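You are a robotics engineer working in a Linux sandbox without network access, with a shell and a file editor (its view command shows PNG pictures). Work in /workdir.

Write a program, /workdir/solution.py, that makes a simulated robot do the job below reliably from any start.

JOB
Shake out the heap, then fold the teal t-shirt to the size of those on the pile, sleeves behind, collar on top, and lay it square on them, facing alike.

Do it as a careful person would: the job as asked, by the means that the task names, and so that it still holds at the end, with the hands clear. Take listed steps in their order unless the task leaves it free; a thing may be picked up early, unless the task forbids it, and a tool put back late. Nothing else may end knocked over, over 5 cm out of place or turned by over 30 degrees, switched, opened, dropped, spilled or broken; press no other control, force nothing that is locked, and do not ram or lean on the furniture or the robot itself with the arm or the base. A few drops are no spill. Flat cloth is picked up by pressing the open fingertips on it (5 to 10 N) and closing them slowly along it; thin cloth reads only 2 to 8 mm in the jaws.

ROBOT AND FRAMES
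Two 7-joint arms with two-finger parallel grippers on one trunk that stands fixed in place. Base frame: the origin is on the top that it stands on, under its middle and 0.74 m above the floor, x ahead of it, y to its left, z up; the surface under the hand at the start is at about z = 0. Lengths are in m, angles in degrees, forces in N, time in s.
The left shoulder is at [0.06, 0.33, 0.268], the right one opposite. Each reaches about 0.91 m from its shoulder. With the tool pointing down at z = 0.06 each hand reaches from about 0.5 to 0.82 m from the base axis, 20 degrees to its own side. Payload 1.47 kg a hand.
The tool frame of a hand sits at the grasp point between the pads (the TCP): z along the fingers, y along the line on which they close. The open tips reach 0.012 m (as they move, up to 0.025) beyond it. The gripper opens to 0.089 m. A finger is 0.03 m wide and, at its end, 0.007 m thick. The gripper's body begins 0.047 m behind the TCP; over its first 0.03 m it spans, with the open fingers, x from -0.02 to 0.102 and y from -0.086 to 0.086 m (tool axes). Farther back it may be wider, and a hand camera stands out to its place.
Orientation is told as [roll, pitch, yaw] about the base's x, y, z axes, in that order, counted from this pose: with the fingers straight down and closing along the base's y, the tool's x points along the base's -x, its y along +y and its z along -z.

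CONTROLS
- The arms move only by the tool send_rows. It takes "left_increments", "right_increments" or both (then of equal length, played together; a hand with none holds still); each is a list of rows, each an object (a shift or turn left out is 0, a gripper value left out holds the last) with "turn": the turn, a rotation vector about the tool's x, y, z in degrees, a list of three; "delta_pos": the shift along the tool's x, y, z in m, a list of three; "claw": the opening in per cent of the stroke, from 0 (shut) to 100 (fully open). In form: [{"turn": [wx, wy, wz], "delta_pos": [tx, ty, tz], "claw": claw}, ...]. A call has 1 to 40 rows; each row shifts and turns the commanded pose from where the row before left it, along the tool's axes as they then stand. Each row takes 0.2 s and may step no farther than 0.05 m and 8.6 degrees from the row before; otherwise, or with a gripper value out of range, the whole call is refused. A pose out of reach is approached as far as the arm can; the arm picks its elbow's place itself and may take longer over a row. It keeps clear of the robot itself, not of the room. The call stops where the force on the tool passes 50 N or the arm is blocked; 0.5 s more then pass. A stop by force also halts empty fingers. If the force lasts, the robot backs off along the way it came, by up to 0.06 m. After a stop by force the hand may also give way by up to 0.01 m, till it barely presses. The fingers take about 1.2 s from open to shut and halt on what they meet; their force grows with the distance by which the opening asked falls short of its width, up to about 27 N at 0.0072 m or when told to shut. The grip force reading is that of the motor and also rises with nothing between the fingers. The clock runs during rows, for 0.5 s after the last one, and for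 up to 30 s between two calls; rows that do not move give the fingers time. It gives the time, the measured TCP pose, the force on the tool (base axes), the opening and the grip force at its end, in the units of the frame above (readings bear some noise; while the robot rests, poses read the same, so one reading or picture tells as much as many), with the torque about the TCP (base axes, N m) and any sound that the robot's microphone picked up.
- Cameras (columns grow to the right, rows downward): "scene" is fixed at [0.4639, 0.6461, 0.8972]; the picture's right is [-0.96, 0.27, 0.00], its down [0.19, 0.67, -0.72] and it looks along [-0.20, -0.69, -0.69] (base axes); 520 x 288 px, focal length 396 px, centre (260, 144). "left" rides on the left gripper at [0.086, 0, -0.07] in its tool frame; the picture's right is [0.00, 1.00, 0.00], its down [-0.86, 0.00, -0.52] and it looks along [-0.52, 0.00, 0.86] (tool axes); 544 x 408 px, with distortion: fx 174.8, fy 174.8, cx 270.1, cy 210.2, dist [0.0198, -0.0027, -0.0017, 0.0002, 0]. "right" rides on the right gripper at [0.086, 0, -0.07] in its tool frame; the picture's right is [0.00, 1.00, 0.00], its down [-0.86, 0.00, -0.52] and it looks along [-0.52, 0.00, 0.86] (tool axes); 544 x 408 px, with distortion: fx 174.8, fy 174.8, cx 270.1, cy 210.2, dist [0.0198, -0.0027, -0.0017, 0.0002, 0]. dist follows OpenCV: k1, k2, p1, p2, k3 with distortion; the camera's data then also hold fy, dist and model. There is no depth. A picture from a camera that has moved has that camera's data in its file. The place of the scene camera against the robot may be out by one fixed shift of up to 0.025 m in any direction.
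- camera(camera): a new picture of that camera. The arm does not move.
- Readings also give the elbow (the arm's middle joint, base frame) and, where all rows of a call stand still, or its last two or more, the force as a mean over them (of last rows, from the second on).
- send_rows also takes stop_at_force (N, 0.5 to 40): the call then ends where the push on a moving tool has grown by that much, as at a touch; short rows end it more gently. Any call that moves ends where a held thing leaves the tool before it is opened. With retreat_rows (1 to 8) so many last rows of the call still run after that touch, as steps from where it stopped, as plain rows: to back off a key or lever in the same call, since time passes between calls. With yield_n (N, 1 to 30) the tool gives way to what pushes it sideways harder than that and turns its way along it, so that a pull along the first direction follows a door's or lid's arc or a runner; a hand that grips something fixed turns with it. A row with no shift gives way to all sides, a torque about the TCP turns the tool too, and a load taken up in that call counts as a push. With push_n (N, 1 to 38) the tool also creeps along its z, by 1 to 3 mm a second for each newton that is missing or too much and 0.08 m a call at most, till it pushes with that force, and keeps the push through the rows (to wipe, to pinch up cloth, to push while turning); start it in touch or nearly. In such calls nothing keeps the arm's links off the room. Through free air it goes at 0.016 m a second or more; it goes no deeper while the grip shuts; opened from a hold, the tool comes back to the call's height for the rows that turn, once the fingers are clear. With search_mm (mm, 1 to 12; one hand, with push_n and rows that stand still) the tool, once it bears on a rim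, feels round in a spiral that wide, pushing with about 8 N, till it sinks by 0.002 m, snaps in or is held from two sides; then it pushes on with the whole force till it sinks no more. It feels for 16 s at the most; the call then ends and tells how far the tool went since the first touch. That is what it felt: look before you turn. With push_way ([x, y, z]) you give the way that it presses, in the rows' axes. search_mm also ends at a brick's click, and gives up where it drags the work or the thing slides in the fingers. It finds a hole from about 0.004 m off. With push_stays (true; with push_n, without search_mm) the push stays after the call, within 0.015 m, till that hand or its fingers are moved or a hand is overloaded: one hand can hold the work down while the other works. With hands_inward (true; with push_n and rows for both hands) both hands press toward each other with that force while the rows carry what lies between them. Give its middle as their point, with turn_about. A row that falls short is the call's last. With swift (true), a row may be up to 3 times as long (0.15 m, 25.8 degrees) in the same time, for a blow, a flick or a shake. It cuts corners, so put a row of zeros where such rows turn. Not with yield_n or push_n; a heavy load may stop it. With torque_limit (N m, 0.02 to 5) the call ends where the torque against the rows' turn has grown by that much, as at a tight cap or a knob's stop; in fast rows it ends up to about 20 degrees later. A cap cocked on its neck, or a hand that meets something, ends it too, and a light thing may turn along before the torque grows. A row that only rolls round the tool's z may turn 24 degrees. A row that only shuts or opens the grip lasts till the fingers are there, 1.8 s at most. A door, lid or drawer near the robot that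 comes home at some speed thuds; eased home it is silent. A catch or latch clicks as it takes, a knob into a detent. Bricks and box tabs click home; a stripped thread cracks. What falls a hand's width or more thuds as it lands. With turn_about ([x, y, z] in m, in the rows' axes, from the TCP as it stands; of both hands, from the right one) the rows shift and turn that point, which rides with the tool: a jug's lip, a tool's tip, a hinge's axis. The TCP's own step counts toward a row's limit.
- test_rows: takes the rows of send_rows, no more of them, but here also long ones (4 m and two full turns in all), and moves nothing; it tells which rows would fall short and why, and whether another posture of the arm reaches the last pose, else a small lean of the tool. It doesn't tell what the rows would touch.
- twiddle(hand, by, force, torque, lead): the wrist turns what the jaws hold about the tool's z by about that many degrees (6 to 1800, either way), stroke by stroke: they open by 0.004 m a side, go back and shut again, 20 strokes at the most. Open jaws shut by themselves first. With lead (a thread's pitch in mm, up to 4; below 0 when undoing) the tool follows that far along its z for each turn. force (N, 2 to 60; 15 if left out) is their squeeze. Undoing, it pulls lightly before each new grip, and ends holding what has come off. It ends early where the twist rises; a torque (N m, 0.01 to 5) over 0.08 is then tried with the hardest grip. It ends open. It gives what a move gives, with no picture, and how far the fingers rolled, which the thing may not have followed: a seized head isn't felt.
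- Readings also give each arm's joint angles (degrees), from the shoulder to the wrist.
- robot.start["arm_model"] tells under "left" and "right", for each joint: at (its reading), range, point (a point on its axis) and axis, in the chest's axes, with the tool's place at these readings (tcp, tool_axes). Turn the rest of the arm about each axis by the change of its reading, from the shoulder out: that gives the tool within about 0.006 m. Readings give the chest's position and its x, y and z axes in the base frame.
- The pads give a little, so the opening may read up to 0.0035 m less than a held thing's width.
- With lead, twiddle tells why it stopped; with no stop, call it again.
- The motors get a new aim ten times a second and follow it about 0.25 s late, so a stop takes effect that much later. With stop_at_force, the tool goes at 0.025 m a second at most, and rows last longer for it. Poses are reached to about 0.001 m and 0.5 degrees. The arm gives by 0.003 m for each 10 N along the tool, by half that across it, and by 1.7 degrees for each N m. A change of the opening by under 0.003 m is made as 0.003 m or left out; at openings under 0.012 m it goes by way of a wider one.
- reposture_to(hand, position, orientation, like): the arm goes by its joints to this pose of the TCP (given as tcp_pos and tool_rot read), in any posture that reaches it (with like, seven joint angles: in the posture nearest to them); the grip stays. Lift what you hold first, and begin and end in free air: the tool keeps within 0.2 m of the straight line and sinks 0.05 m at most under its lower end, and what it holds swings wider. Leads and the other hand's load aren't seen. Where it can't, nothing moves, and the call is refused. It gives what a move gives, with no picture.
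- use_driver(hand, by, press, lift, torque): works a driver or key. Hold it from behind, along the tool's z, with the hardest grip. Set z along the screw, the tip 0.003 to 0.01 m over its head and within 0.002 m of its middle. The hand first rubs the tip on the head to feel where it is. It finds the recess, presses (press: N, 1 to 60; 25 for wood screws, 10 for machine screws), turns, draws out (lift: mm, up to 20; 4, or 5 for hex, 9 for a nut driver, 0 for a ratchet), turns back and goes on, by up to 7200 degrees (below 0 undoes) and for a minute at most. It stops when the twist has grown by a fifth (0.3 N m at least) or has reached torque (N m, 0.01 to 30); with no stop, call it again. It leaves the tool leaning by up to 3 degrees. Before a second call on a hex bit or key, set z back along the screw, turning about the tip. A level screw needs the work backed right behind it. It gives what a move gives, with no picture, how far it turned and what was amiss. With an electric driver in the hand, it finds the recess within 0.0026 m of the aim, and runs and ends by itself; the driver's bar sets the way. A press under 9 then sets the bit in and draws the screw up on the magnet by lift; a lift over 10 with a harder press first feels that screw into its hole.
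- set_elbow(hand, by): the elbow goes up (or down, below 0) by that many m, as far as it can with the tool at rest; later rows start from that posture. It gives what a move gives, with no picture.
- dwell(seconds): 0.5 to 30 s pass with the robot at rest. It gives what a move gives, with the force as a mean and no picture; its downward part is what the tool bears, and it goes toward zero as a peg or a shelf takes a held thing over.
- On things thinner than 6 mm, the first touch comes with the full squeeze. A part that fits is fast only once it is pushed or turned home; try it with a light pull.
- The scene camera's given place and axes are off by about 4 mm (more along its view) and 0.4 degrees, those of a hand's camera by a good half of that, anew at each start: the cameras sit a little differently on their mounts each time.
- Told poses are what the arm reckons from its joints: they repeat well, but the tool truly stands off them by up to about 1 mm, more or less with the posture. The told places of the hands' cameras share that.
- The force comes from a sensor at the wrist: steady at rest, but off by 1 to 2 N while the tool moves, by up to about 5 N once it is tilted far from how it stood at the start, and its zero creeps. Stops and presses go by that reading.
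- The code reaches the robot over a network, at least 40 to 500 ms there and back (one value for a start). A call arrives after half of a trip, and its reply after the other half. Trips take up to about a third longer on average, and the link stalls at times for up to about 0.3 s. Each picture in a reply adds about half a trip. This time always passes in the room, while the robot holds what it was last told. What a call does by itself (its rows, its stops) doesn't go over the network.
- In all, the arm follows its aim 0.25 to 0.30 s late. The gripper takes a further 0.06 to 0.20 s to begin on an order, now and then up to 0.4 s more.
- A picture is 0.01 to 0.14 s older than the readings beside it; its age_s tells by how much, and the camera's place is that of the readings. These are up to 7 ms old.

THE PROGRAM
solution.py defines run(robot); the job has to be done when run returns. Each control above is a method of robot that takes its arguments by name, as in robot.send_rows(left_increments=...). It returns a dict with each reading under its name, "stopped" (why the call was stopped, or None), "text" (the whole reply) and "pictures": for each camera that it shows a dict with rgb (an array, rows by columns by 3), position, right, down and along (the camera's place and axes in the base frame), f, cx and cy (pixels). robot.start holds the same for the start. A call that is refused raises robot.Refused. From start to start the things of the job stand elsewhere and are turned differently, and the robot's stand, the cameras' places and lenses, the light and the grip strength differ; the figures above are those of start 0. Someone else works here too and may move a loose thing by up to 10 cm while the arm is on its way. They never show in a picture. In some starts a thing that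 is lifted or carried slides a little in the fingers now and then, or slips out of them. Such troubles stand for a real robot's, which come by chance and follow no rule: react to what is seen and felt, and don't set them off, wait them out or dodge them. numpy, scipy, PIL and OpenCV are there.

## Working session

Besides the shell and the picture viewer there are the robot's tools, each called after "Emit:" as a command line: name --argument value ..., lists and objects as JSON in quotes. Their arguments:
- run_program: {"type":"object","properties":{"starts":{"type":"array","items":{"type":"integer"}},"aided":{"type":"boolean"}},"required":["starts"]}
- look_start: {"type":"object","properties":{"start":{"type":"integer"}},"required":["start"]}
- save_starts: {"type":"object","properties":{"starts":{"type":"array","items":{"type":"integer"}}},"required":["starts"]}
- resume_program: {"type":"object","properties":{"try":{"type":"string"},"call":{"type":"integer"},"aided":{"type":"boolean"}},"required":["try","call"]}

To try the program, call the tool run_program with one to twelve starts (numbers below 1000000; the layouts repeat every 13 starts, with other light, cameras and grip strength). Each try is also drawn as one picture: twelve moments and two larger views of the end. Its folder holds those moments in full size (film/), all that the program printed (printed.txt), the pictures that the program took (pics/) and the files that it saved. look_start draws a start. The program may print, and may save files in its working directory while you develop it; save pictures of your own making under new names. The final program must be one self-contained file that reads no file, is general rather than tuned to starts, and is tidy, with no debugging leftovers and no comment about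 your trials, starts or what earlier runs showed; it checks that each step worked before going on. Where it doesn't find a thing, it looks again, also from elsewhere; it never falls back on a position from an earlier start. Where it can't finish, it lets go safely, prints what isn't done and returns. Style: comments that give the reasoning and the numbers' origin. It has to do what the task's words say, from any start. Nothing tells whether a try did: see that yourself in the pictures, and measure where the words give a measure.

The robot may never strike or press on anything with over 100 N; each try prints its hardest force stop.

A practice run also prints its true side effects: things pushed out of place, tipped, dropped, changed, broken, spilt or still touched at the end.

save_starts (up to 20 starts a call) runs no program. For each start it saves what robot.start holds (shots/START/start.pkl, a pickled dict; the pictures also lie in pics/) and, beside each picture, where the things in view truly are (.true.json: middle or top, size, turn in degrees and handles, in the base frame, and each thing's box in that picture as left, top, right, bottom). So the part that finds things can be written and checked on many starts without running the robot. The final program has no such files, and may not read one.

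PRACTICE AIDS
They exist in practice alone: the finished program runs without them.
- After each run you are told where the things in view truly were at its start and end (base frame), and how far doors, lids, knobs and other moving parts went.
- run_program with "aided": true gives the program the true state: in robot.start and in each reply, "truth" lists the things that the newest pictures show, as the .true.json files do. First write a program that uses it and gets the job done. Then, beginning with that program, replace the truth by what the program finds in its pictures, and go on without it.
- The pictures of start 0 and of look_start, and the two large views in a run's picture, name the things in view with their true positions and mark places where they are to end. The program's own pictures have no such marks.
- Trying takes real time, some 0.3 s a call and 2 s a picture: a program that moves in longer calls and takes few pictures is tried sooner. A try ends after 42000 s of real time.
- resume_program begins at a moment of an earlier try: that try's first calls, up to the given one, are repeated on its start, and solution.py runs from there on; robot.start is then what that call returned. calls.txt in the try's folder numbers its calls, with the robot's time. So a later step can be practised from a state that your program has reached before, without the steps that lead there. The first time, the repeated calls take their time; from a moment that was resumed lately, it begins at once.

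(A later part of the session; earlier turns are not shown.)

View /workdir/dev/m.png

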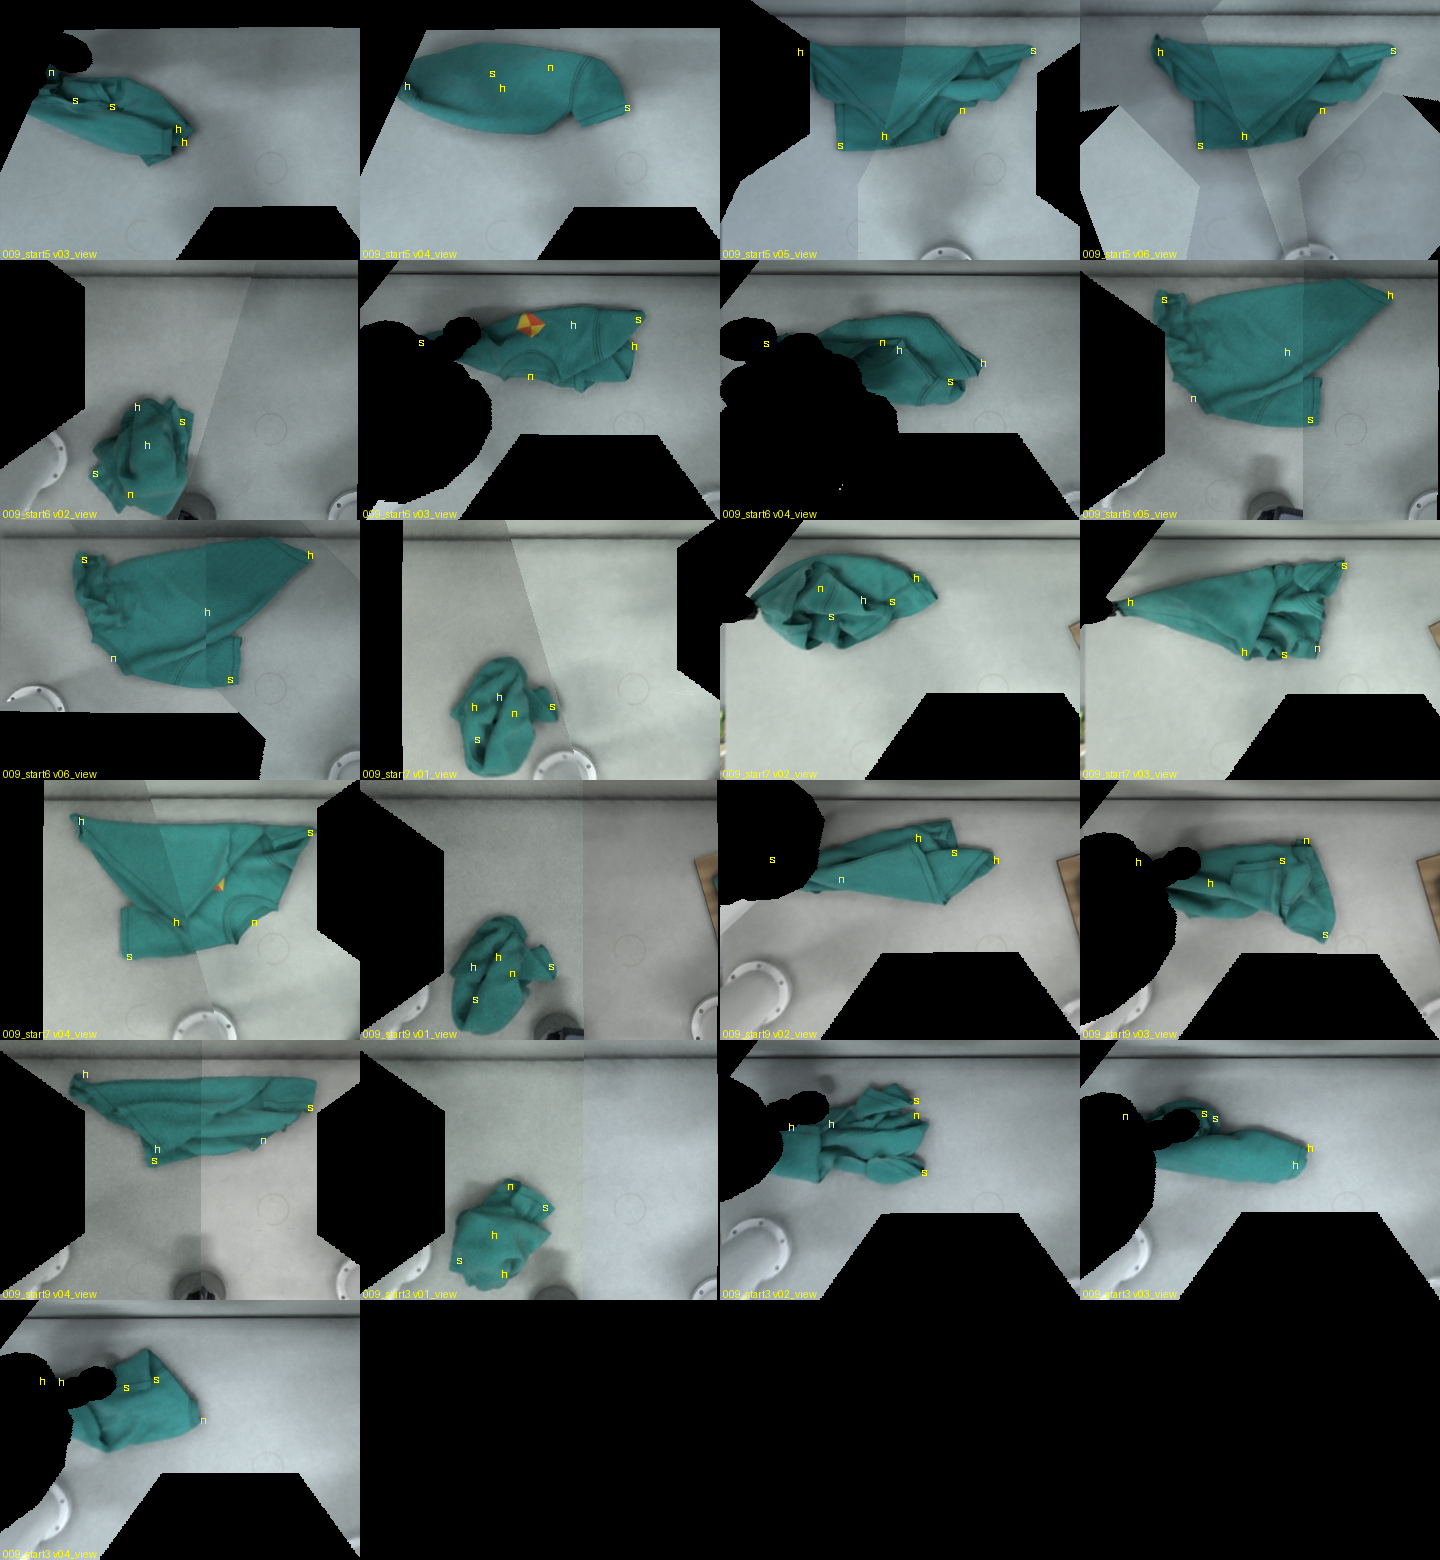

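```bash
cd /workdir; ls dev dev/src; wc -l dev/src/*.py
```

```text
dev:
all.sh
big.py
build.sh
common.py
crop.py
dbg.py
e1.py
e2.py
e3.py
e4.py
e5.py
e6.py
fake.py
fake2.py
harness.py
lib0.py
m.png
m0.png
m1.png
m_left.png
m_right.png
m_scene.png
mkh.py
mont.py
o0.png
o1.png
o1.py
odd.py
old
piles.pkl
pin.py
rooms.pkl
src
st.py
start9.py
t1.py
t10.py
t11.py
t12.py
t2.py
t3.py
t4.py
t5.py
t6.py
t7.py
t8.py
t9.py
tf.py
tf2.py
var1.py
viz.py
why.py

dev/src:
a_geometry.py
b_pictures.py
c_body.py
d_sight.py
e_steps.py
f_shirt.py
g_pile.py
h_job.py
  239 dev/src/a_geometry.py
   92 dev/src/b_pictures.py
  394 dev/src/c_body.py
  122 dev/src/d_sight.py
   61 dev/src/e_steps.py
  120 dev/src/f_shirt.py
   61 dev/src/g_pile.py
  454 dev/src/h_job.py
 1543 total
```

```bash
cd /workdir/dev; cat src/a_geometry.py src/b_pictures.py
```

```text
from collections import namedtuple

import numpy as np
import cv2
from scipy import ndimage
from scipy.spatial.transform import Rotation

HANDS = ("left", "right")
OTHER = {"left": "right", "right": "left"}
TOOL_DOWN = np.diag([-1.0, 1.0, -1.0])   # tool axes at roll = pitch = yaw = 0
STROKE = 0.089                           # the gripper's full opening
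READY = 0.04                             # the opening at which an empty hand is kept
TIP = 0.025                              # from the TCP to the tips of the shut fingers


class Failure(Exception):
    """A step that did not work; the text says which."""


def unit(v):
    v = np.asarray(v, float)
    return v / max(np.linalg.norm(v), 1e-12)


def heading(v):
    """Direction of a horizontal vector in degrees."""
    return float(np.degrees(np.arctan2(v[1], v[0])))


def direction(degrees):
    return np.array([np.cos(np.radians(degrees)), np.sin(np.radians(degrees))])


def above(xy, z):
    return np.array([xy[0], xy[1], z])


def across(v):
    """A horizontal vector turned a quarter turn to the left."""
    return np.array([-v[1], v[0]])


def wrap(degrees):
    return (degrees + 180.0) % 360.0 - 180.0


def pose(xy, z, yaw=0.0, lean=(0.0, 0.0)):
    """A hand's pose as six numbers that can be blended linearly.

    The place is that of the fingertips, from which held cloth hangs. yaw turns the tool about
    its own axis (0: the fingers close along y and the camera is on the -x side); lean then
    swings the fingers from straight down toward that horizontal direction, by its length in
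    degrees."""
    return np.array([xy[0], xy[1], z, yaw, lean[0], lean[1]], float)


def pose_axes(poses):
    """Rotation matrices of an array of poses."""
    p = np.asarray(poses, float).reshape(-1, 6)
    zero = np.zeros(len(p))
    swing = Rotation.from_rotvec(np.stack([p[:, 5], -p[:, 4], zero], 1), degrees=True)
    twist = Rotation.from_rotvec(np.stack([zero, zero, p[:, 3]], 1), degrees=True)
    return ((swing * twist).as_matrix() @ TOOL_DOWN).reshape(np.shape(poses)[:-1] + (3, 3))


def pose_from(places, axes, near_yaw=0.0):
    """The poses that have these fingertip places and rotation matrices."""
    z = axes[..., 2]
    level = np.linalg.norm(z[..., :2], axis=-1, keepdims=True)
    poses = np.concatenate([places, 0 * level, z[..., :2] / (level + 1e-12)
                            * np.degrees(np.arctan2(level, -z[..., 2:]))], -1)
    twist = pose_axes(poses).swapaxes(-1, -2) @ axes
    yaw = np.degrees(np.arctan2(twist[..., 0, 1], twist[..., 0, 0]))
    poses[..., 3] = near_yaw + wrap(yaw - near_yaw)
    return poses


def cross(a, b):
    """np.cross over the last axis, without its overhead."""
    return a[..., [1, 2, 0]] * b[..., [2, 0, 1]] - a[..., [2, 0, 1]] * b[..., [1, 2, 0]]


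def from_segment(points, a, b):
    """Distances of points from the segment between a and b."""
    a, b = np.asarray(a, points.dtype), np.asarray(b, points.dtype)
    rel, along = points - a, b - a
    rel = rel - np.clip(rel @ along / (along @ along), 0, 1)[..., None] * along
    return np.sqrt(np.einsum("...i,...i", rel, rel))


class Arm:
    """Kinematics of one arm, from robot.start["arm_model"], for many postures at once."""

    # Balls that cover the hand with its fingers READY (x, y, z in the tool frame, and radius):
    # flange with plug, body, linkage, camera with its stalk, the box opposite, and the fingers.
    HAND_BALLS = np.array([[0, 0.02, -0.160, 0.044], [0, -0.02, -0.160, 0.044],
                           [0, 0.02, -0.105, 0.038], [0, -0.02, -0.105, 0.038],
                           [0, 0.036, -0.055, 0.030], [0, -0.036, -0.055, 0.030],
                           [0.086, 0, -0.078, 0.024], [0.055, 0, -0.105, 0.018],
                           [-0.038, 0, -0.085, 0.026], [-0.038, 0, -0.115, 0.026],
                           [0, 0, 0, 0.020]])
    # Radii for shoulder (3), upper arm (2), elbow (2), forearm (4), wrist (3) and last motor (2).
    LINK_RADII = np.array([0.06, 0.055, 0.055, 0.058, 0.058, 0.062, 0.055, 0.052, 0.05, 0.05, 0.045,
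                           0.045, 0.045, 0.048, 0.045, 0.045])
    RADII = np.concatenate([LINK_RADII, HAND_BALLS[:, 3]]).astype(np.float32)
    WRIST = len(LINK_RADII) - 3      # the balls from this one on move with the hand
    # Postures with the hand about 0.2 m over the table, 0.27, 0.35 and 0.45 m ahead of the base.
    RESTS = np.radians([[0, -40, 0, 158, 0, 62, 0], [0, -20, 0, 145, 0, 55, 0], [0, 0, 0, 120, 0, 60, 0]])

    def __init__(self, model, chest):
        self.at = np.radians(model["at"])
        self.limits = np.radians(model["range"])
        self.points = np.array(model["point"]) + chest
        self.axes = np.array([unit(a) for a in model["axis"]])
        self.tool = Rotation.from_matrix(np.array(model["tool_axes"]).T).as_matrix()
        self.tip = np.array(model["tcp"]) + chest + TIP * self.tool[:, 2]
        self.skew = np.array([np.cross(np.eye(3), a) for a in self.axes])
        self.skew2 = self.skew @ self.skew
        self.base = self.points[0, :2]

    def forward(self, q):
        """Fingertips, tool axes, joint points and joint axes for postures q (n by 7, radians)."""
        turn = (q - self.at)[:, :, None, None]
        spin = np.eye(3) + np.sin(turn) * self.skew + (1 - np.cos(turn)) * self.skew2
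        links = np.empty_like(spin)
        links[:, 0] = spin[:, 0]
        for i in range(1, 7):
            links[:, i] = links[:, i - 1] @ spin[:, i]
        steps = np.diff(np.vstack([self.points, self.tip]), axis=0)
        chain = self.points[0] + np.cumsum((links @ steps[:, :, None])[..., 0], axis=1)
        points = np.concatenate([np.broadcast_to(self.points[0], (len(q), 1, 3)), chain[:, :6]], 1)
        return chain[:, 6], links[:, 6] @ self.tool, points, (links @ self.axes[:, :, None])[..., 0]

    def correction(self, q, places, axes, free=1):
        """The smallest step of the free joints toward fingertip places and tool axes, by damped
        least squares, and the Jacobians it rests on."""
        tip, tool, points, joint_axes = self.forward(q)
        twist = 0.5 * cross(tool.swapaxes(1, 2), axes.swapaxes(1, 2)).sum(1)
        error = np.concatenate([places - tip, twist], 1)
        jac = np.concatenate([cross(joint_axes, tip[:, None] - points), joint_axes], 2).swapaxes(1, 2) * free
        gram = jac @ jac.swapaxes(1, 2)
        step = jac.swapaxes(1, 2) @ np.linalg.solve(gram + 1e-4 * np.eye(6), error[..., None])
        return np.clip(step[..., 0], -0.5, 0.5), jac

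    def follow(self, q, paths):
        """Postures along paths (n by steps by 6) from postures q, and how nimble each is.

        The robot's controller takes the smallest joint step for each row, so the same is done
        here. Nimbleness is about 0.1 in an easy posture and 0 in a singular one."""
        goals = pose_axes(paths)
        q = np.array(np.broadcast_to(q, (len(paths), 7)))
        postures, nimble = np.empty(paths.shape[:2] + (7,)), np.empty(paths.shape[:2])
        for k in range(paths.shape[1]):
            for _ in range(2):
                step, jac = self.correction(q, paths[:, k, :3], goals[:, k])
                q = q + step
            postures[:, k] = q
            nimble[:, k] = np.sqrt(np.abs(np.linalg.det(jac @ jac.swapaxes(1, 2))))
        return postures, nimble

    def reach(self, goals, rolls):
        """Postures for the poses goals with the third joint at rolls (radians).

        They are led there from an easy posture that faces the goal, so elbow and wrist bend the
        usual way."""
        axes = pose_axes(goals)
        out = (goals[:, :3] - 0.15 * axes[:, :, 2])[:, :2] - self.base
        q = np.tile(self.RESTS[1], (len(goals), 1))
        q[:, 0] = self.axes[0, 2] * np.arctan2(out[:, 1], out[:, 0])
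        tip, tool, _, _ = self.forward(q)
        starts = pose_from(tip, tool, goals[:, 3])
        q[:, 6] = np.sign(self.axes[6] @ self.tool[:, 2]) * np.radians(starts[:, 3] - goals[:, 3])
        starts[:, 3] = goals[:, 3]
        for share in (0.2, 0.4, 0.6, 0.8, 1, 1):
            between = starts + share * (goals - starts)
            q[:, [0, 2]] += (share * rolls - q[:, 2])[:, None] * [-1, 1]
            for _ in range(2):
                q = q + self.correction(q, between[:, :3], pose_axes(between), np.arange(7) != 2)[0]
        return np.radians(wrap(np.degrees(q)))

    def balls(self, q):
        """Centres of the balls (radii: RADII) that cover the arm in postures q (... by 7)."""
        tip, tool, p, axes = self.forward(np.reshape(q, (-1, 7)))
        tcp = tip - TIP * tool[:, :, 2]
        # The forearm lies on the fifth joint's axis, which passes beside the elbow.
        root = p[:, 4] + axes[:, 4] * ((p[:, 3] - p[:, 4]) * axes[:, 4]).sum(1, keepdims=True)
        upper, fore = p[:, 2] - p[:, 1], p[:, 4] - root
        # The housings of shoulder, elbow and wrist bulge along their joints' axes, to mirrored
        # sides on the two arms (whose first axes point up and down).
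        side = axes * self.axes[0, 2]
        links = [p[:, 1], p[:, 1] + 0.06 * side[:, 1], p[:, 1] + 0.28 * upper + 0.05 * side[:, 1],
                 p[:, 1] + 0.5 * upper, p[:, 1] + 0.78 * upper - 0.02 * side[:, 3],
                 p[:, 3], p[:, 3] - 0.055 * side[:, 3]]
        links += [root + fore * t for t in (0.12, 0.35, 0.56, 0.78)]
        links += [root + 0.76 * fore - 0.055 * side[:, 5], p[:, 4] - 0.062 * side[:, 5], p[:, 4]]
        links += [tcp - tool[:, :, 2] * back for back in (0.255, 0.20)]
        hand = tcp[:, None] + self.HAND_BALLS[:, :3] @ tool.swapaxes(1, 2)
        balls = np.concatenate([np.stack(links, 1), hand], 1).astype(np.float32)
        return balls.reshape(np.shape(q)[:-1] + (-1, 3))


class Room:
    """The table and what limits the arms around it.

    Table coordinates are (depth, run): the distance from the back edge and from the left end.
    The sizes were measured in the cameras' pictures; where the table stands is found anew."""

    LENGTH, DEPTH = 1.19, 0.60
    SHELF_DEPTH, SHELF_HEIGHT = 0.26, 0.64
    # The post between the arms (ends and radius): its foot, its bracket, and the rod that
    # leans backward.
    POST = [([0, 0, 0], [0, 0, 0.05], 0.052), ([0.04, 0, 0.12], [-0.04, 0, 0.12], 0.04),
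            ([-0.004, 0, 0.12], [-0.2, 0, 0.9], 0.025)]

    def __init__(self, corner, angle):
        self.corner = np.asarray(corner, float)      # back left corner
        self.angle = angle
        self.ahead = direction(angle)                # toward the wall
        self.left = across(self.ahead)
        self.pile = None

    def place(self, depth, run):
        return self.corner - depth * self.ahead - run * self.left

    def depth(self, points):
        return (self.corner - np.asarray(points)[..., :2]) @ self.ahead

    def run(self, points):
        return (self.corner - np.asarray(points)[..., :2]) @ self.left

    def clearance(self, balls, radii):
        """Distances of balls from the nearest of walls, shelf, post and pile."""
        depth, z = self.depth(balls), balls[..., 2]
        # The shelf's brackets slope down to 0.04 m below it at the wall.
        out, below = depth - self.SHELF_DEPTH, self.SHELF_HEIGHT - z - np.maximum(0.04 - 0.27 * depth, 0)
        shelf = np.where((out > 0) & (below > 0), np.hypot(out, below), np.maximum(out, below))
        post = [from_segment(balls, a, b) - radius for a, b, radius in self.POST]
        pile = [self.pile.distance(balls)] if self.pile else []
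        return np.minimum.reduce([depth, self.LENGTH + 0.01 - self.run(balls), shelf] + post + pile) - radii


# ---------------------------------------------------------------- pictures

def project(picture, points):
    """Pixel columns and rows of points (base frame), and which of them lie in the picture."""
    rel = (points - picture["position"]).astype(np.float32)
    axes = np.array([picture["right"], picture["down"], picture["along"]], np.float32)
    x, y, z = np.moveaxis(rel @ axes.T, -1, 0)
    ahead = z > 0.02
    x, y = x / np.maximum(z, 0.02), y / np.maximum(z, 0.02)
    # Far outside the picture the distortion polynomial would fold back, so r2 is capped.
    r2 = np.minimum(x * x + y * y, 5)
    if picture.get("dist") is not None:
        k1, k2, p1, p2, k3 = (float(k) for k in picture["dist"])
        scale = 1 + r2 * (k1 + r2 * (k2 + r2 * k3))
        x, y = (x * scale + 2 * p1 * x * y + p2 * (r2 + 2 * x * x),
                y * scale + 2 * p2 * x * y + p1 * (r2 + 2 * y * y))
    u = picture["f"] * x + picture["cx"]
    v = picture.get("fy", picture["f"]) * y + picture["cy"]
    rows, cols = picture["rgb"].shape[:2]
    return u, v, ahead & (u >= 0) & (u <= cols - 1) & (v >= 0) & (v <= rows - 1)


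def own_gripper(picture, wide_open=False):
    """The pixels of a hand camera's picture that its own gripper covers, generously."""
    mask = np.zeros(picture["rgb"].shape[:2], np.uint8)
    # Outline of the right half, in focal lengths from the picture's centre.
    fingers = ([[0, 0.66], [0.44, 0.66], [0.32, 0.38], [0.36, 0.11], [0.56, 0.11], [0.84, 0.50]] if wide_open
               else [[0, 0.04], [0.31, 0.04], [0.62, 0.50]])
    half = np.array(fingers + [[1.7, 1.0], [1.7, 1.5], [0, 1.5]])
    for side in (1, -1):
        outline = half * [side, 1] * picture["f"] + [picture["cx"], picture["cy"]]
        cv2.fillPoly(mask, [outline.astype(np.int32)], 1)
    return mask > 0


def sample(picture, image, points, hidden=None):
    """The values of image (same size as the picture) at points, and where they are valid."""
    u, v, seen = project(picture, points)
    u, v = u.astype(np.float32), v.astype(np.float32)
    if hidden is not None:
        seen &= cv2.remap(hidden.astype(np.uint8), u, v, cv2.INTER_NEAREST) == 0
    return cv2.remap(image, u, v, cv2.INTER_LINEAR), seen


def find_room(pictures):
    """The table's place from hand cameras' pictures: the dark joint between top and wall gives
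    its back edge, and the steps in brightness at its two ends give the rest."""
    views = []
    for p in pictures:
        grey = cv2.GaussianBlur(p["rgb"].astype(np.float32).mean(2), (0, 0), 1.0)
        views.append((p, np.log(grey + 5), own_gripper(p, True) | (saturation(p["rgb"]) > 0.3)))

    def levels(angle, aheads, lefts):
        a, b = np.meshgrid(aheads, lefts, indexing="ij")
        xy = a[..., None] * direction(angle) + b[..., None] * across(direction(angle))
        points = np.dstack([xy, np.zeros_like(a)])
        return [sample(p, grey, points, hidden) for p, grey, hidden in views]

    def joint(angle, aheads):
        total, count = 0, 0
        for grey, seen in levels(angle, aheads, np.arange(-0.9, 0.9, 0.02)):
            ridge = np.minimum(grey[:-10], grey[10:]) - grey[5:-5]
            ok = seen[:-10] & seen[10:] & seen[5:-5]
            total, count = total + (np.clip(ridge, 0, 0.3) * ok).sum(1), count + ok.sum(1)
        score = total / (count + 10)
        return score.max(), angle, aheads[5 + score.argmax()]

    aheads = np.arange(0.3, 0.8, 0.004)
    _, angle, _ = max(joint(a, aheads) for a in np.arange(-25, 25.1, 1.5))
    strength, angle, back = max(joint(a, aheads) for a in angle + np.arange(-1, 1.01, 0.25))
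    if strength < 0.03:
        raise Failure("the table's back edge was not found")

    lefts = np.arange(-1.3, 1.3, 0.005)
    steps = np.zeros(len(lefts))
    for grey, seen in levels(angle, back - np.arange(0.02, 0.32, 0.01), lefts):
        ok = seen[:, 4:] & seen[:, :-4]
        step = (np.minimum(np.abs(grey[:, 4:] - grey[:, :-4]), 0.15) * ok).sum(0) / (ok.sum(0) + 5)
        steps[2:-2] = np.maximum(steps[2:-2], step)
    span = int(round(Room.LENGTH / 0.005))
    both = ndimage.gaussian_filter1d(steps[span:] + steps[:-span], 1.5)
    # Both arms stand on the table, 0.33 m to either side.
    both[(lefts[span:] < 0.3) | (lefts[:-span] > -0.3)] = 0
    end = lefts[span + both.argmax()]
    return Room(back * direction(angle) + end * across(direction(angle)), angle)


def saturation(rgb):
    rgb = cv2.blur(rgb, (3, 3)).astype(np.float32)
    return (rgb.max(2) - rgb.min(2)) / (rgb.max(2) + 10)
```

```bash
cd /workdir/dev; cat src/c_body.py
```

```text
# ---------------------------------------------------------------- moving the arms

def subdivide(waypoints, step, turn):
    """Poses along waypoints (... by m by 6), at most step m and turn degrees apart.

    All leading entries share the number of poses, so that two hands stay in time."""
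    legs = np.diff(waypoints, axis=-2)
    need = np.maximum(np.linalg.norm(legs[..., :3], axis=-1) / step,
                      (np.abs(legs[..., 3]) + np.linalg.norm(legs[..., 4:], axis=-1)) / turn)
    counts = np.ceil(need.reshape(-1, need.shape[-1]).max(0) - 1e-6).astype(int)
    counts[-1] = max(counts[-1], 1)
    return np.concatenate([waypoints[..., i, None, :] + legs[..., i, None, :] * (np.arange(1, n + 1) / n)[:, None]
                           for i, n in enumerate(counts) if n], axis=-2)


def nearest(balls_a, balls_b):
    """Least gap between two arms' balls; leading axes broadcast."""
    squares = ((balls_a ** 2).sum(-1)[..., :, None] + (balls_b ** 2).sum(-1)[..., None, :]
               - 2 * balls_a @ balls_b.swapaxes(-1, -2))
    return (np.sqrt(np.maximum(squares, 0)) - Arm.RADII[:, None] - Arm.RADII).min((-1, -2))


class Step:
    """One stretch of a hand's route: its choices and their drawbacks, in seconds.

    A route may begin with a fresh step, which brings an empty hand from anywhere, and from above,
    to one of the poses in choices (n by 6). In other steps (n by waypoints by 6) the hand turns
    evenly to the last waypoint's yaw and lean, which count from its bearing as it took the
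    cloth. Waypoints that are places alone (n by waypoints by 3) leave the bearing as it is."""

    def __init__(self, choices, costs=0.0):
        self.choices = np.asarray(choices, float)
        self.costs = np.broadcast_to(costs, len(self.choices))
        self.fresh = self.choices.ndim == 2


STAY = Step(np.zeros((1, 0, 3)))
CLEAR = 0.09      # the height at which empty fingers travel, above the heap and the pile

# For each step the waypoints by hand; the least margin on the way; the cost; the postures in
# which fresh steps begin; and the balls of all postures on the way.
Plan = namedtuple("Plan", "legs margin cost starts swept")


class Routes:
    """The routes of one hand that are still in the running, step by step."""

    def __init__(self, body, hand):
        self.body, self.hand, self.arm = body, hand, body.arms[hand]
        self.now = body.margins(hand, body.joints(hand))[0]
        self.begin(body.joints(hand)[None], body.aim[hand][None], body.taken_at[hand][None], np.zeros(1))

    def begin(self, q, poses, taken, cost):
        self.start, self.q, self.last, self.taken, self.cost = q, q, poses, taken, cost
        self.margin = np.ones(len(q))
        self.balls = np.zeros((len(q), 0, len(Arm.RADII), 3), np.float32)
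        self.waypoints = []

    def worth_trying(self, poses):
        """Which poses leave the wrist, 0.27 m behind the fingertips, in reach and free."""
        wrists = poses[:, :3] - 0.27 * pose_axes(poses)[:, :, 2]
        reach = np.linalg.norm(wrists - self.arm.points[0], axis=1)
        room = np.minimum.reduce([self.body.room.clearance(wrists, 0.045), reach - 0.17, 0.74 - reach])
        return room >= min(0, room.max() - 0.01)

    def descents(self, step):
        """Begins anew above each choice of a fresh step, with the elbow swung three ways: it
        creeps to one side as the hand goes on, and may have to set off from the other."""
        worth = self.worth_trying(step.choices)
        ends, costs = (np.repeat(a[worth], 3, 0) for a in (step.choices, step.costs))
        rolls = np.tile(np.radians([0, -40, 40]), worth.sum())
        over = ends.copy()
        over[:, 2] = np.maximum(over[:, 2], CLEAR)
        q = self.arm.reach(over, rolls)
        travel = np.abs(q - self.body.joints(self.hand))
        # With the upper arm upright the robot cannot set its roll, which then moves no elbow.
        unsure = travel[:, 2] * np.exp(-(q[:, 1] / 0.12) ** 2)
        self.now = self.body.WANTED_MARGIN
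        self.begin(q, over, ends, 0.5 * travel.max(1) + np.abs(rolls) + 10 * unsure)
        return np.stack([over, ends], 1), np.arange(len(q)), costs

    def ways(self, step):
        """Every route continued by every choice, from its last pose on; whose continuation
        each is, and what the choice costs."""
        if step.fresh:
            return self.descents(step)
        parent, choice = np.divmod(np.arange(len(self.q) * len(step.choices)), len(step.choices))
        last, ends = self.last[parent], step.choices[choice]
        ways = np.repeat(last[:, None], 1 + ends.shape[1], 1)
        ways[:, 1:, :3] = ends[..., :3]
        if ends.shape[2] == 6:
            taken, end = self.taken[parent], ends[:, -1]
            end = pose_from(end[:, :3], pose_axes(end) @ TOOL_DOWN @ pose_axes(taken), end[:, 3] + taken[:, 3])
            ways[..., 3:] = np.linspace(last[:, 3:], end[:, 3:], ways.shape[1], axis=1)
        worth = self.worth_trying(ways[:, -1])
        return ways[worth], parent[worth], step.costs[choice[worth]]

    def extend(self, ways, parent, cost, paths, partner=None, standing=None):
        """Keeps the best continuations. partner is the path of the other hand's fingers where
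        that hand moves too, standing the other arm's balls where it has to stay as it is."""
        body = self.body
        q, nimble = self.arm.follow(self.q[parent], paths)
        margin, balls = body.margins(self.hand, q)
        short = np.linalg.norm(balls[..., -1, :] + TIP * pose_axes(paths)[..., 2] - paths[..., :3], axis=-1)
        margin = np.minimum(margin, 0.03 - 5 * short)
        # A hand in a tight spot may leave it: the shortfall is forgiven at first, unless it grows.
        fade = body.fade(self.balls.shape[1] + np.arange(paths.shape[1]))
        margin = margin + max(0, body.WANTED_MARGIN - self.now) * fade * (margin > self.now - 0.001)
        if standing is not None:
            margin = np.minimum(margin, nearest(balls, standing))
        margin = margin.min(1)
        # Joint travel stands for time. Near a singular posture the joints race and the real
        # arm may go another way than foreseen, so such routes are made dear.
        travel = np.abs(np.diff(np.concatenate([self.q[parent, None], q], 1), axis=1)).max(2).sum(1)
        cost = (cost + self.cost[parent] + body.penalty(margin) + travel / 1.5
                + 12 * np.maximum(0, 1 - nimble.min(1) / 0.035) ** 2)
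        if partner is not None:
            # Two hands that each keep to their side of the middle between them cannot meet.
            apart = paths[..., :3] - partner
            apart /= np.linalg.norm(apart, axis=-1, keepdims=True) + 1e-9
            near = balls[:, :, Arm.WRIST:] - (paths[..., None, :3] + partner[:, None]) / 2
            side = (np.einsum("ntbi,nti->ntb", near, apart) - Arm.RADII[Arm.WRIST:]).min((1, 2))
            cost += 30 * np.maximum(0, 0.01 - side)
        # A beginning that looks dear now may be the only one that can go on, so the best few are
        # kept for each swing of the elbow and each third of the last joint's range.
        order = np.argsort(cost)
        order = order[cost[order] < cost[order[0]] + 50]
        family = np.round(self.start[parent[order]][:, [2, 6]] / np.radians([40, 120])) @ [1, 3]
        keep = np.concatenate([order[family == f][:18 // len(set(family))] for f in set(family)])
        keep = keep[np.argsort(cost[keep])]
        old = parent[keep]
        self.waypoints = [w[old] for w in self.waypoints] + [ways[keep, 1:]]
        self.balls = np.concatenate([self.balls[old], balls[keep]], 1)
        self.margin = np.minimum(self.margin[old], margin[keep])
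        self.start, self.taken = self.start[old], self.taken[old]
        self.q, self.last, self.cost = q[keep, -1], ways[keep, -1], cost[keep]


class Body:
    """The two arms: absolute poses, routes that are checked against the room, and pictures."""

    WANTED_MARGIN = 0.025    # more clearance than this earns a route nothing
    LEAST_MARGIN = 0.002

    def __init__(self, robot):
        self.robot = robot
        self.reading = dict(robot.start)
        chest = np.array(robot.start["chest position"])
        self.arms = {h: Arm(robot.start["arm_model"][h], chest) for h in HANDS}
        self.aim = {h: self.measured(h) for h in HANDS}
        self.taken_at = dict(self.aim)
        self.holding = set()
        self.room = None

    def measured(self, hand, near_yaw=0.0):
        turn = Rotation.from_euler("xyz", self.reading[hand + "_tool_rot"], degrees=True)
        axes = turn.as_matrix() @ TOOL_DOWN
        return pose_from(self.reading[hand + "_tcp_pos"] + TIP * axes[:, 2], axes, near_yaw)

    def joints(self, hand):
        return np.radians(self.reading[hand + "_joint angles"])

    def balls(self, hand):
        return self.arms[hand].balls(self.joints(hand))

    def gap(self, hand):
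        return self.reading[hand + "_finger_gap"]

    def force(self, hand):
        return np.array(self.reading[hand + "_wrist_force"])

    def picture(self, camera):
        return self.robot.camera(camera=camera)["pictures"][camera]

    # ---- checking routes

    def margins(self, hand, q):
        """The room that postures q leave, and their balls.

        Nearness to a joint's limit counts as lack of room, too: 1 degree as 2 mm."""
        arm = self.arms[hand]
        balls = arm.balls(q)
        spare = np.degrees(np.minimum(q - arm.limits[:, 0], arm.limits[:, 1] - q))
        spare[..., 3] = np.minimum(spare[..., 3], np.degrees(q[..., 3]) - 30)   # a stretched elbow

        def from_column(base):
            return from_segment(balls, [*base, 0], [*base, 0.30]) - 0.068 - Arm.RADII

        # The fingers (the last ball) are meant to touch the table.
        gaps = [self.room.clearance(balls, Arm.RADII)[..., 1:], (balls[..., 2] - Arm.RADII + 0.01)[..., :-1],
                from_column(arm.base)[..., Arm.WRIST:], from_column(self.arms[OTHER[hand]].base),
                0.002 * (spare - 4)]
        return np.minimum.reduce([g.min(-1) for g in gaps]), balls

    def penalty(self, margin):
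        return (100 * np.maximum(0, self.WANTED_MARGIN - margin)
                + (margin < self.LEAST_MARGIN) * (100 - 1000 * margin))

    @staticmethod
    def fade(index):
        return np.clip(1.3 - 0.3 * index, 0, 1)

    def search(self, steps):
        """The best Plan through steps (by hand: a list for one, or two lists of equal length)."""
        hands = list(steps)
        routes = [Routes(self, h) for h in hands]
        for pair in zip(*steps.values()):
            ways, parents, costs = zip(*(r.ways(step) for r, step in zip(routes, pair)))
            longest = max(2, *(w.shape[1] for w in ways))
            ways = [np.pad(w, [(0, 0), (0, longest - w.shape[1]), (0, 0)], "edge") for w in ways]
            both = np.concatenate(ways)
            paths = subdivide(both, 0.06, 22)
            if any(step.fresh for step in pair):
                paths = np.concatenate([both[:, :1], paths], 1)
            paths = np.split(paths, [len(ways[0])])
            for i, hand in enumerate(hands):
                # An idle, empty hand is not looked at here: it will make way.
                other = ({"partner": paths[1 - i][..., :3].mean(0)} if len(hands) == 2
                         else {"standing": self.balls(OTHER[hand])} if OTHER[hand] in self.holding else {})
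                routes[i].extend(ways[i], parents[i], costs[i], paths[i], **other)
        if len(hands) == 1:
            picks, margin, cost = [0], routes[0].margin[0], routes[0].cost[0]
        else:
            a, b = routes
            between = np.array([nearest(balls, b.balls).min(1) for balls in a.balls])
            total = a.cost[:, None] + b.cost + self.penalty(between)
            picks = np.unravel_index(np.argmin(total), total.shape)
            margin, cost = min(a.margin[picks[0]], b.margin[picks[1]], between[picks]), total[picks]
        chosen = list(zip(hands, routes, picks))
        legs = [{h: r.waypoints[k][i] for h, r, i in chosen} for k in range(len(routes[0].waypoints))]
        return Plan(legs, margin, cost, {h: r.start[i] for h, r, i in chosen if steps[h][0].fresh},
                    np.concatenate([r.balls[i] for _, r, i in chosen]))

    def plan(self, steps, what):
        """As search, but fails where even the best route has no room."""
        plan = self.search(steps)
        if plan.margin < self.LEAST_MARGIN:
            raise Failure(f"the arms have no room for {what}")
        return plan

    # ---- taking empty hands from posture to posture

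    def joint_way(self, hand, start, goal, other):
        """Postures that lead on straight lines from start to goal, past the other arm's balls;
        None where none are found."""
        def margins(q):
            margin, balls = self.margins(hand, q)
            over_cloth = (balls[..., 2] - Arm.RADII)[..., Arm.WRIST:].min(-1) - 0.05
            return np.minimum.reduce([margin, over_cloth, nearest(balls, other)])

        direct = margins(np.linspace(start, goal, 25))
        # The way cannot be roomier than its ends.
        tight = max(0, self.WANTED_MARGIN - min(direct[0], direct[-1]))
        if direct.min() > min(0.012, self.WANTED_MARGIN - tight - 0.002):
            return [goal]
        # Otherwise two postures on the way are drawn in toward a rest, and shaken up.
        chance = np.random.default_rng(0)
        count = 300
        shares = np.sort(chance.random((count, 2, 1)), 1) + chance.normal(0, 0.25, (count, 1, 7))
        via = start + np.clip(shares, 0, 1) * (goal - start)
        rests = Arm.RESTS[chance.integers(len(Arm.RESTS), size=(count, 1))]
        drawn_in = np.minimum(1, 1.5 * chance.random((count, 2, 1))) * [0, 1, 0, 1, 1, 1, 0]
        via += (rests - via) * drawn_in + chance.normal(0, 0.12, (count, 1, 7))
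        ways = np.concatenate([np.tile(start, (count, 1, 1)), via, np.tile(goal, (count, 1, 1))], 1)
        margin = margins(np.linspace(ways[:, :-1], ways[:, 1:], 10, axis=2)).min((1, 2))
        good = margin > min(self.LEAST_MARGIN, self.WANTED_MARGIN - tight - 0.001)
        cost = np.abs(np.diff(ways, axis=1)).max(2).sum(1) + 3 * self.penalty(margin + tight)
        return list(ways[good][np.argmin(cost[good]), 1:]) if good.any() else None

    def rest(self, hand, avoid):
        """A posture of rest that is easy to get to and well clear of the arms in avoid (their balls)."""
        now = self.joints(hand)
        turns = np.radians(np.arange(-90, 91, 15))
        q = np.repeat(Arm.RESTS, len(turns), 0)
        q[:, 0], q[:, 6] = np.tile(turns, len(Arm.RESTS)), now[6] / 2
        margin, balls = self.margins(hand, np.linspace(now, q, 7))
        apart = nearest(balls[-1, :, None], avoid).min(1)
        return q[np.argmin(np.abs(q - now).max(1) + self.penalty(np.minimum(margin[-1], apart))
                           + 30 * np.maximum(0, 0.08 - apart) + 2 * (margin.min(0) < 0.012))]

    def begin(self, plan):
        """Takes the arms to where plan begins, and an idle arm out of its way."""
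        now = {h: self.joints(h) for h in HANDS}
        goals = {**now, **plan.starts}
        free = [h for h in HANDS if h not in self.holding]
        rests = {}
        for hand in free:
            other = OTHER[hand]
            coming = self.arms[other].balls(np.linspace(now[other], goals[other], 8))
            idle = hand not in plan.legs[0]
            rests[hand] = self.rest(hand, np.concatenate([coming, plan.swept]) if idle else coming)
            if idle and nearest(np.concatenate([coming, plan.swept]), self.balls(hand)).min() < 0.05:
                goals[hand] = rests[hand]
        orders = [[(h, goals[h]), (OTHER[h], goals[OTHER[h]])] for h in HANDS]
        orders += [[(h, rests[h]), (OTHER[h], goals[OTHER[h]]), (h, goals[h])] for h in free]
        found = []
        for order in orders:
            at, moves = dict(now), []
            for hand, goal in order:
                other = self.arms[OTHER[hand]].balls(at[OTHER[hand]])
                way = self.joint_way(hand, at[hand], goal, other) if goal is not at[hand] else []
                if way is None:
                    break
                at[hand], moves = goal, moves + [(hand, q) for q in way]
            else:
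                found.append(moves)
                if len(moves) <= 3:
                    break
        if not found:
            raise Failure("the arms are in each other's way")
        for hand, q in min(found, key=len):
            self.reposture(hand, q)
        for hand in plan.starts:
            self.aim[hand] = self.measured(hand, plan.legs[0][hand][-1, 3])

    def reposture(self, hand, q, halvings=2):
        tip, tool = (a[0] for a in self.arms[hand].forward(q[None])[:2])
        try:
            reply = self.robot.reposture_to(
                hand=hand, position=(tip - TIP * tool[:, 2]).tolist(), like=np.degrees(q).tolist(),
                orientation=Rotation.from_matrix(tool @ TOOL_DOWN).as_euler("xyz", degrees=True).tolist())
        except self.robot.Refused as refusal:
            # The robot refuses a swing that strays far from the straight line; its halves stray less.
            if not halvings:
                raise Failure(str(refusal)) from None
            for part in ((self.joints(hand) + q) / 2, q):
                self.reposture(hand, part, halvings - 1)
            return
        self.reading.update(reply)
        self.aim[hand] = self.measured(hand)
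        if reply["stopped"]:
            raise Failure(reply["stopped"])

    # ---- sending rows

    def send(self, paths, openings=None, **options):
        """Plays poses, one a row. openings maps a hand to one opening in m, or one for each row."""
        count = len(next(iter(paths.values())))
        for first in range(0, count, 40):
            rows = {}
            for hand, path in paths.items():
                poses = np.vstack([self.aim[hand], path[first:first + 40]])
                back = pose_axes(poses).swapaxes(1, 2)
                tcp = poses[:, :3] - TIP * back[:, 2]
                shifts = (back[:-1] @ np.diff(tcp, axis=0)[..., None])[..., 0]
                turns = Rotation.from_matrix(back[:-1] @ back[1:].swapaxes(1, 2)).as_rotvec(degrees=True)
                rows[hand] = [{"delta_pos": s.tolist(), "turn": t.tolist()} for s, t in zip(shifts, turns)]
                if openings and hand in openings:
                    for row, opening in zip(rows[hand], np.broadcast_to(openings[hand], count)[first:]):
                        row["claw"] = float(np.clip(100 * opening / STROKE, 0, 100))
                self.aim[hand] = poses[-1]
            reply = self.robot.send_rows(**{h + "_increments": r for h, r in rows.items()}, **options)
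            self.reading.update(reply)
            for hand in paths:
                now = self.measured(hand, self.aim[hand][3])
                # Under load the arm gives way, so there the pose asked for is the better guess.
                loaded = np.linalg.norm(self.force(hand)) > 3 and np.linalg.norm((now - self.aim[hand])[:3]) < 0.01
                if reply["stopped"] or "push_n" in options or not loaded:
                    self.aim[hand] = now
            if reply["stopped"]:
                return reply["stopped"]
        return None

    def move(self, legs, openings=None, speed=0.22, rest=0, **options):
        """Goes through the waypoints of legs at speed (m/s), then stands still for rest rows."""
        hands = list(legs[0])
        ways = {h: self.aim[h][None] for h in hands}
        for leg in legs:
            count = len(next(iter(leg.values())))
            ways = {h: np.vstack([way, leg[h] if h in leg else way[[-1] * count]]) for h, way in ways.items()}
        ways = np.array(list(ways.values()))
        swift = speed > 0.225
        # A row lasts 0.2 s, and may turn by 8.6 degrees (a swift one by 25.8).
        paths = subdivide(ways, speed * 0.2, 20 if swift else 8.2)
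        if swift:
            # Half steps at both ends, so that the hand sets off and arrives gently.
            first, last = (ways[:, :1] + paths[:, :1]) / 2, paths[:, -1:]
            before = paths[:, -2:-1] if paths.shape[1] > 1 else first
            paths = np.concatenate([first, paths[:, :-1], (before + last) / 2, last], 1)
            options["swift"] = True
        paths = np.concatenate([paths] + [paths[:, -1:]] * rest, 1)
        return self.send(dict(zip(hands, paths)), openings, **options)

    def go(self, legs, openings=None, **options):
        """As move, for moves that nothing should stop."""
        stopped = self.move(legs, openings, **options)
        if stopped:
            raise Failure(stopped)

    def grip(self, openings):
        """Only opens or shuts; such a row lasts till the fingers are there."""
        self.send({h: self.aim[h][None] for h in openings}, openings)
```

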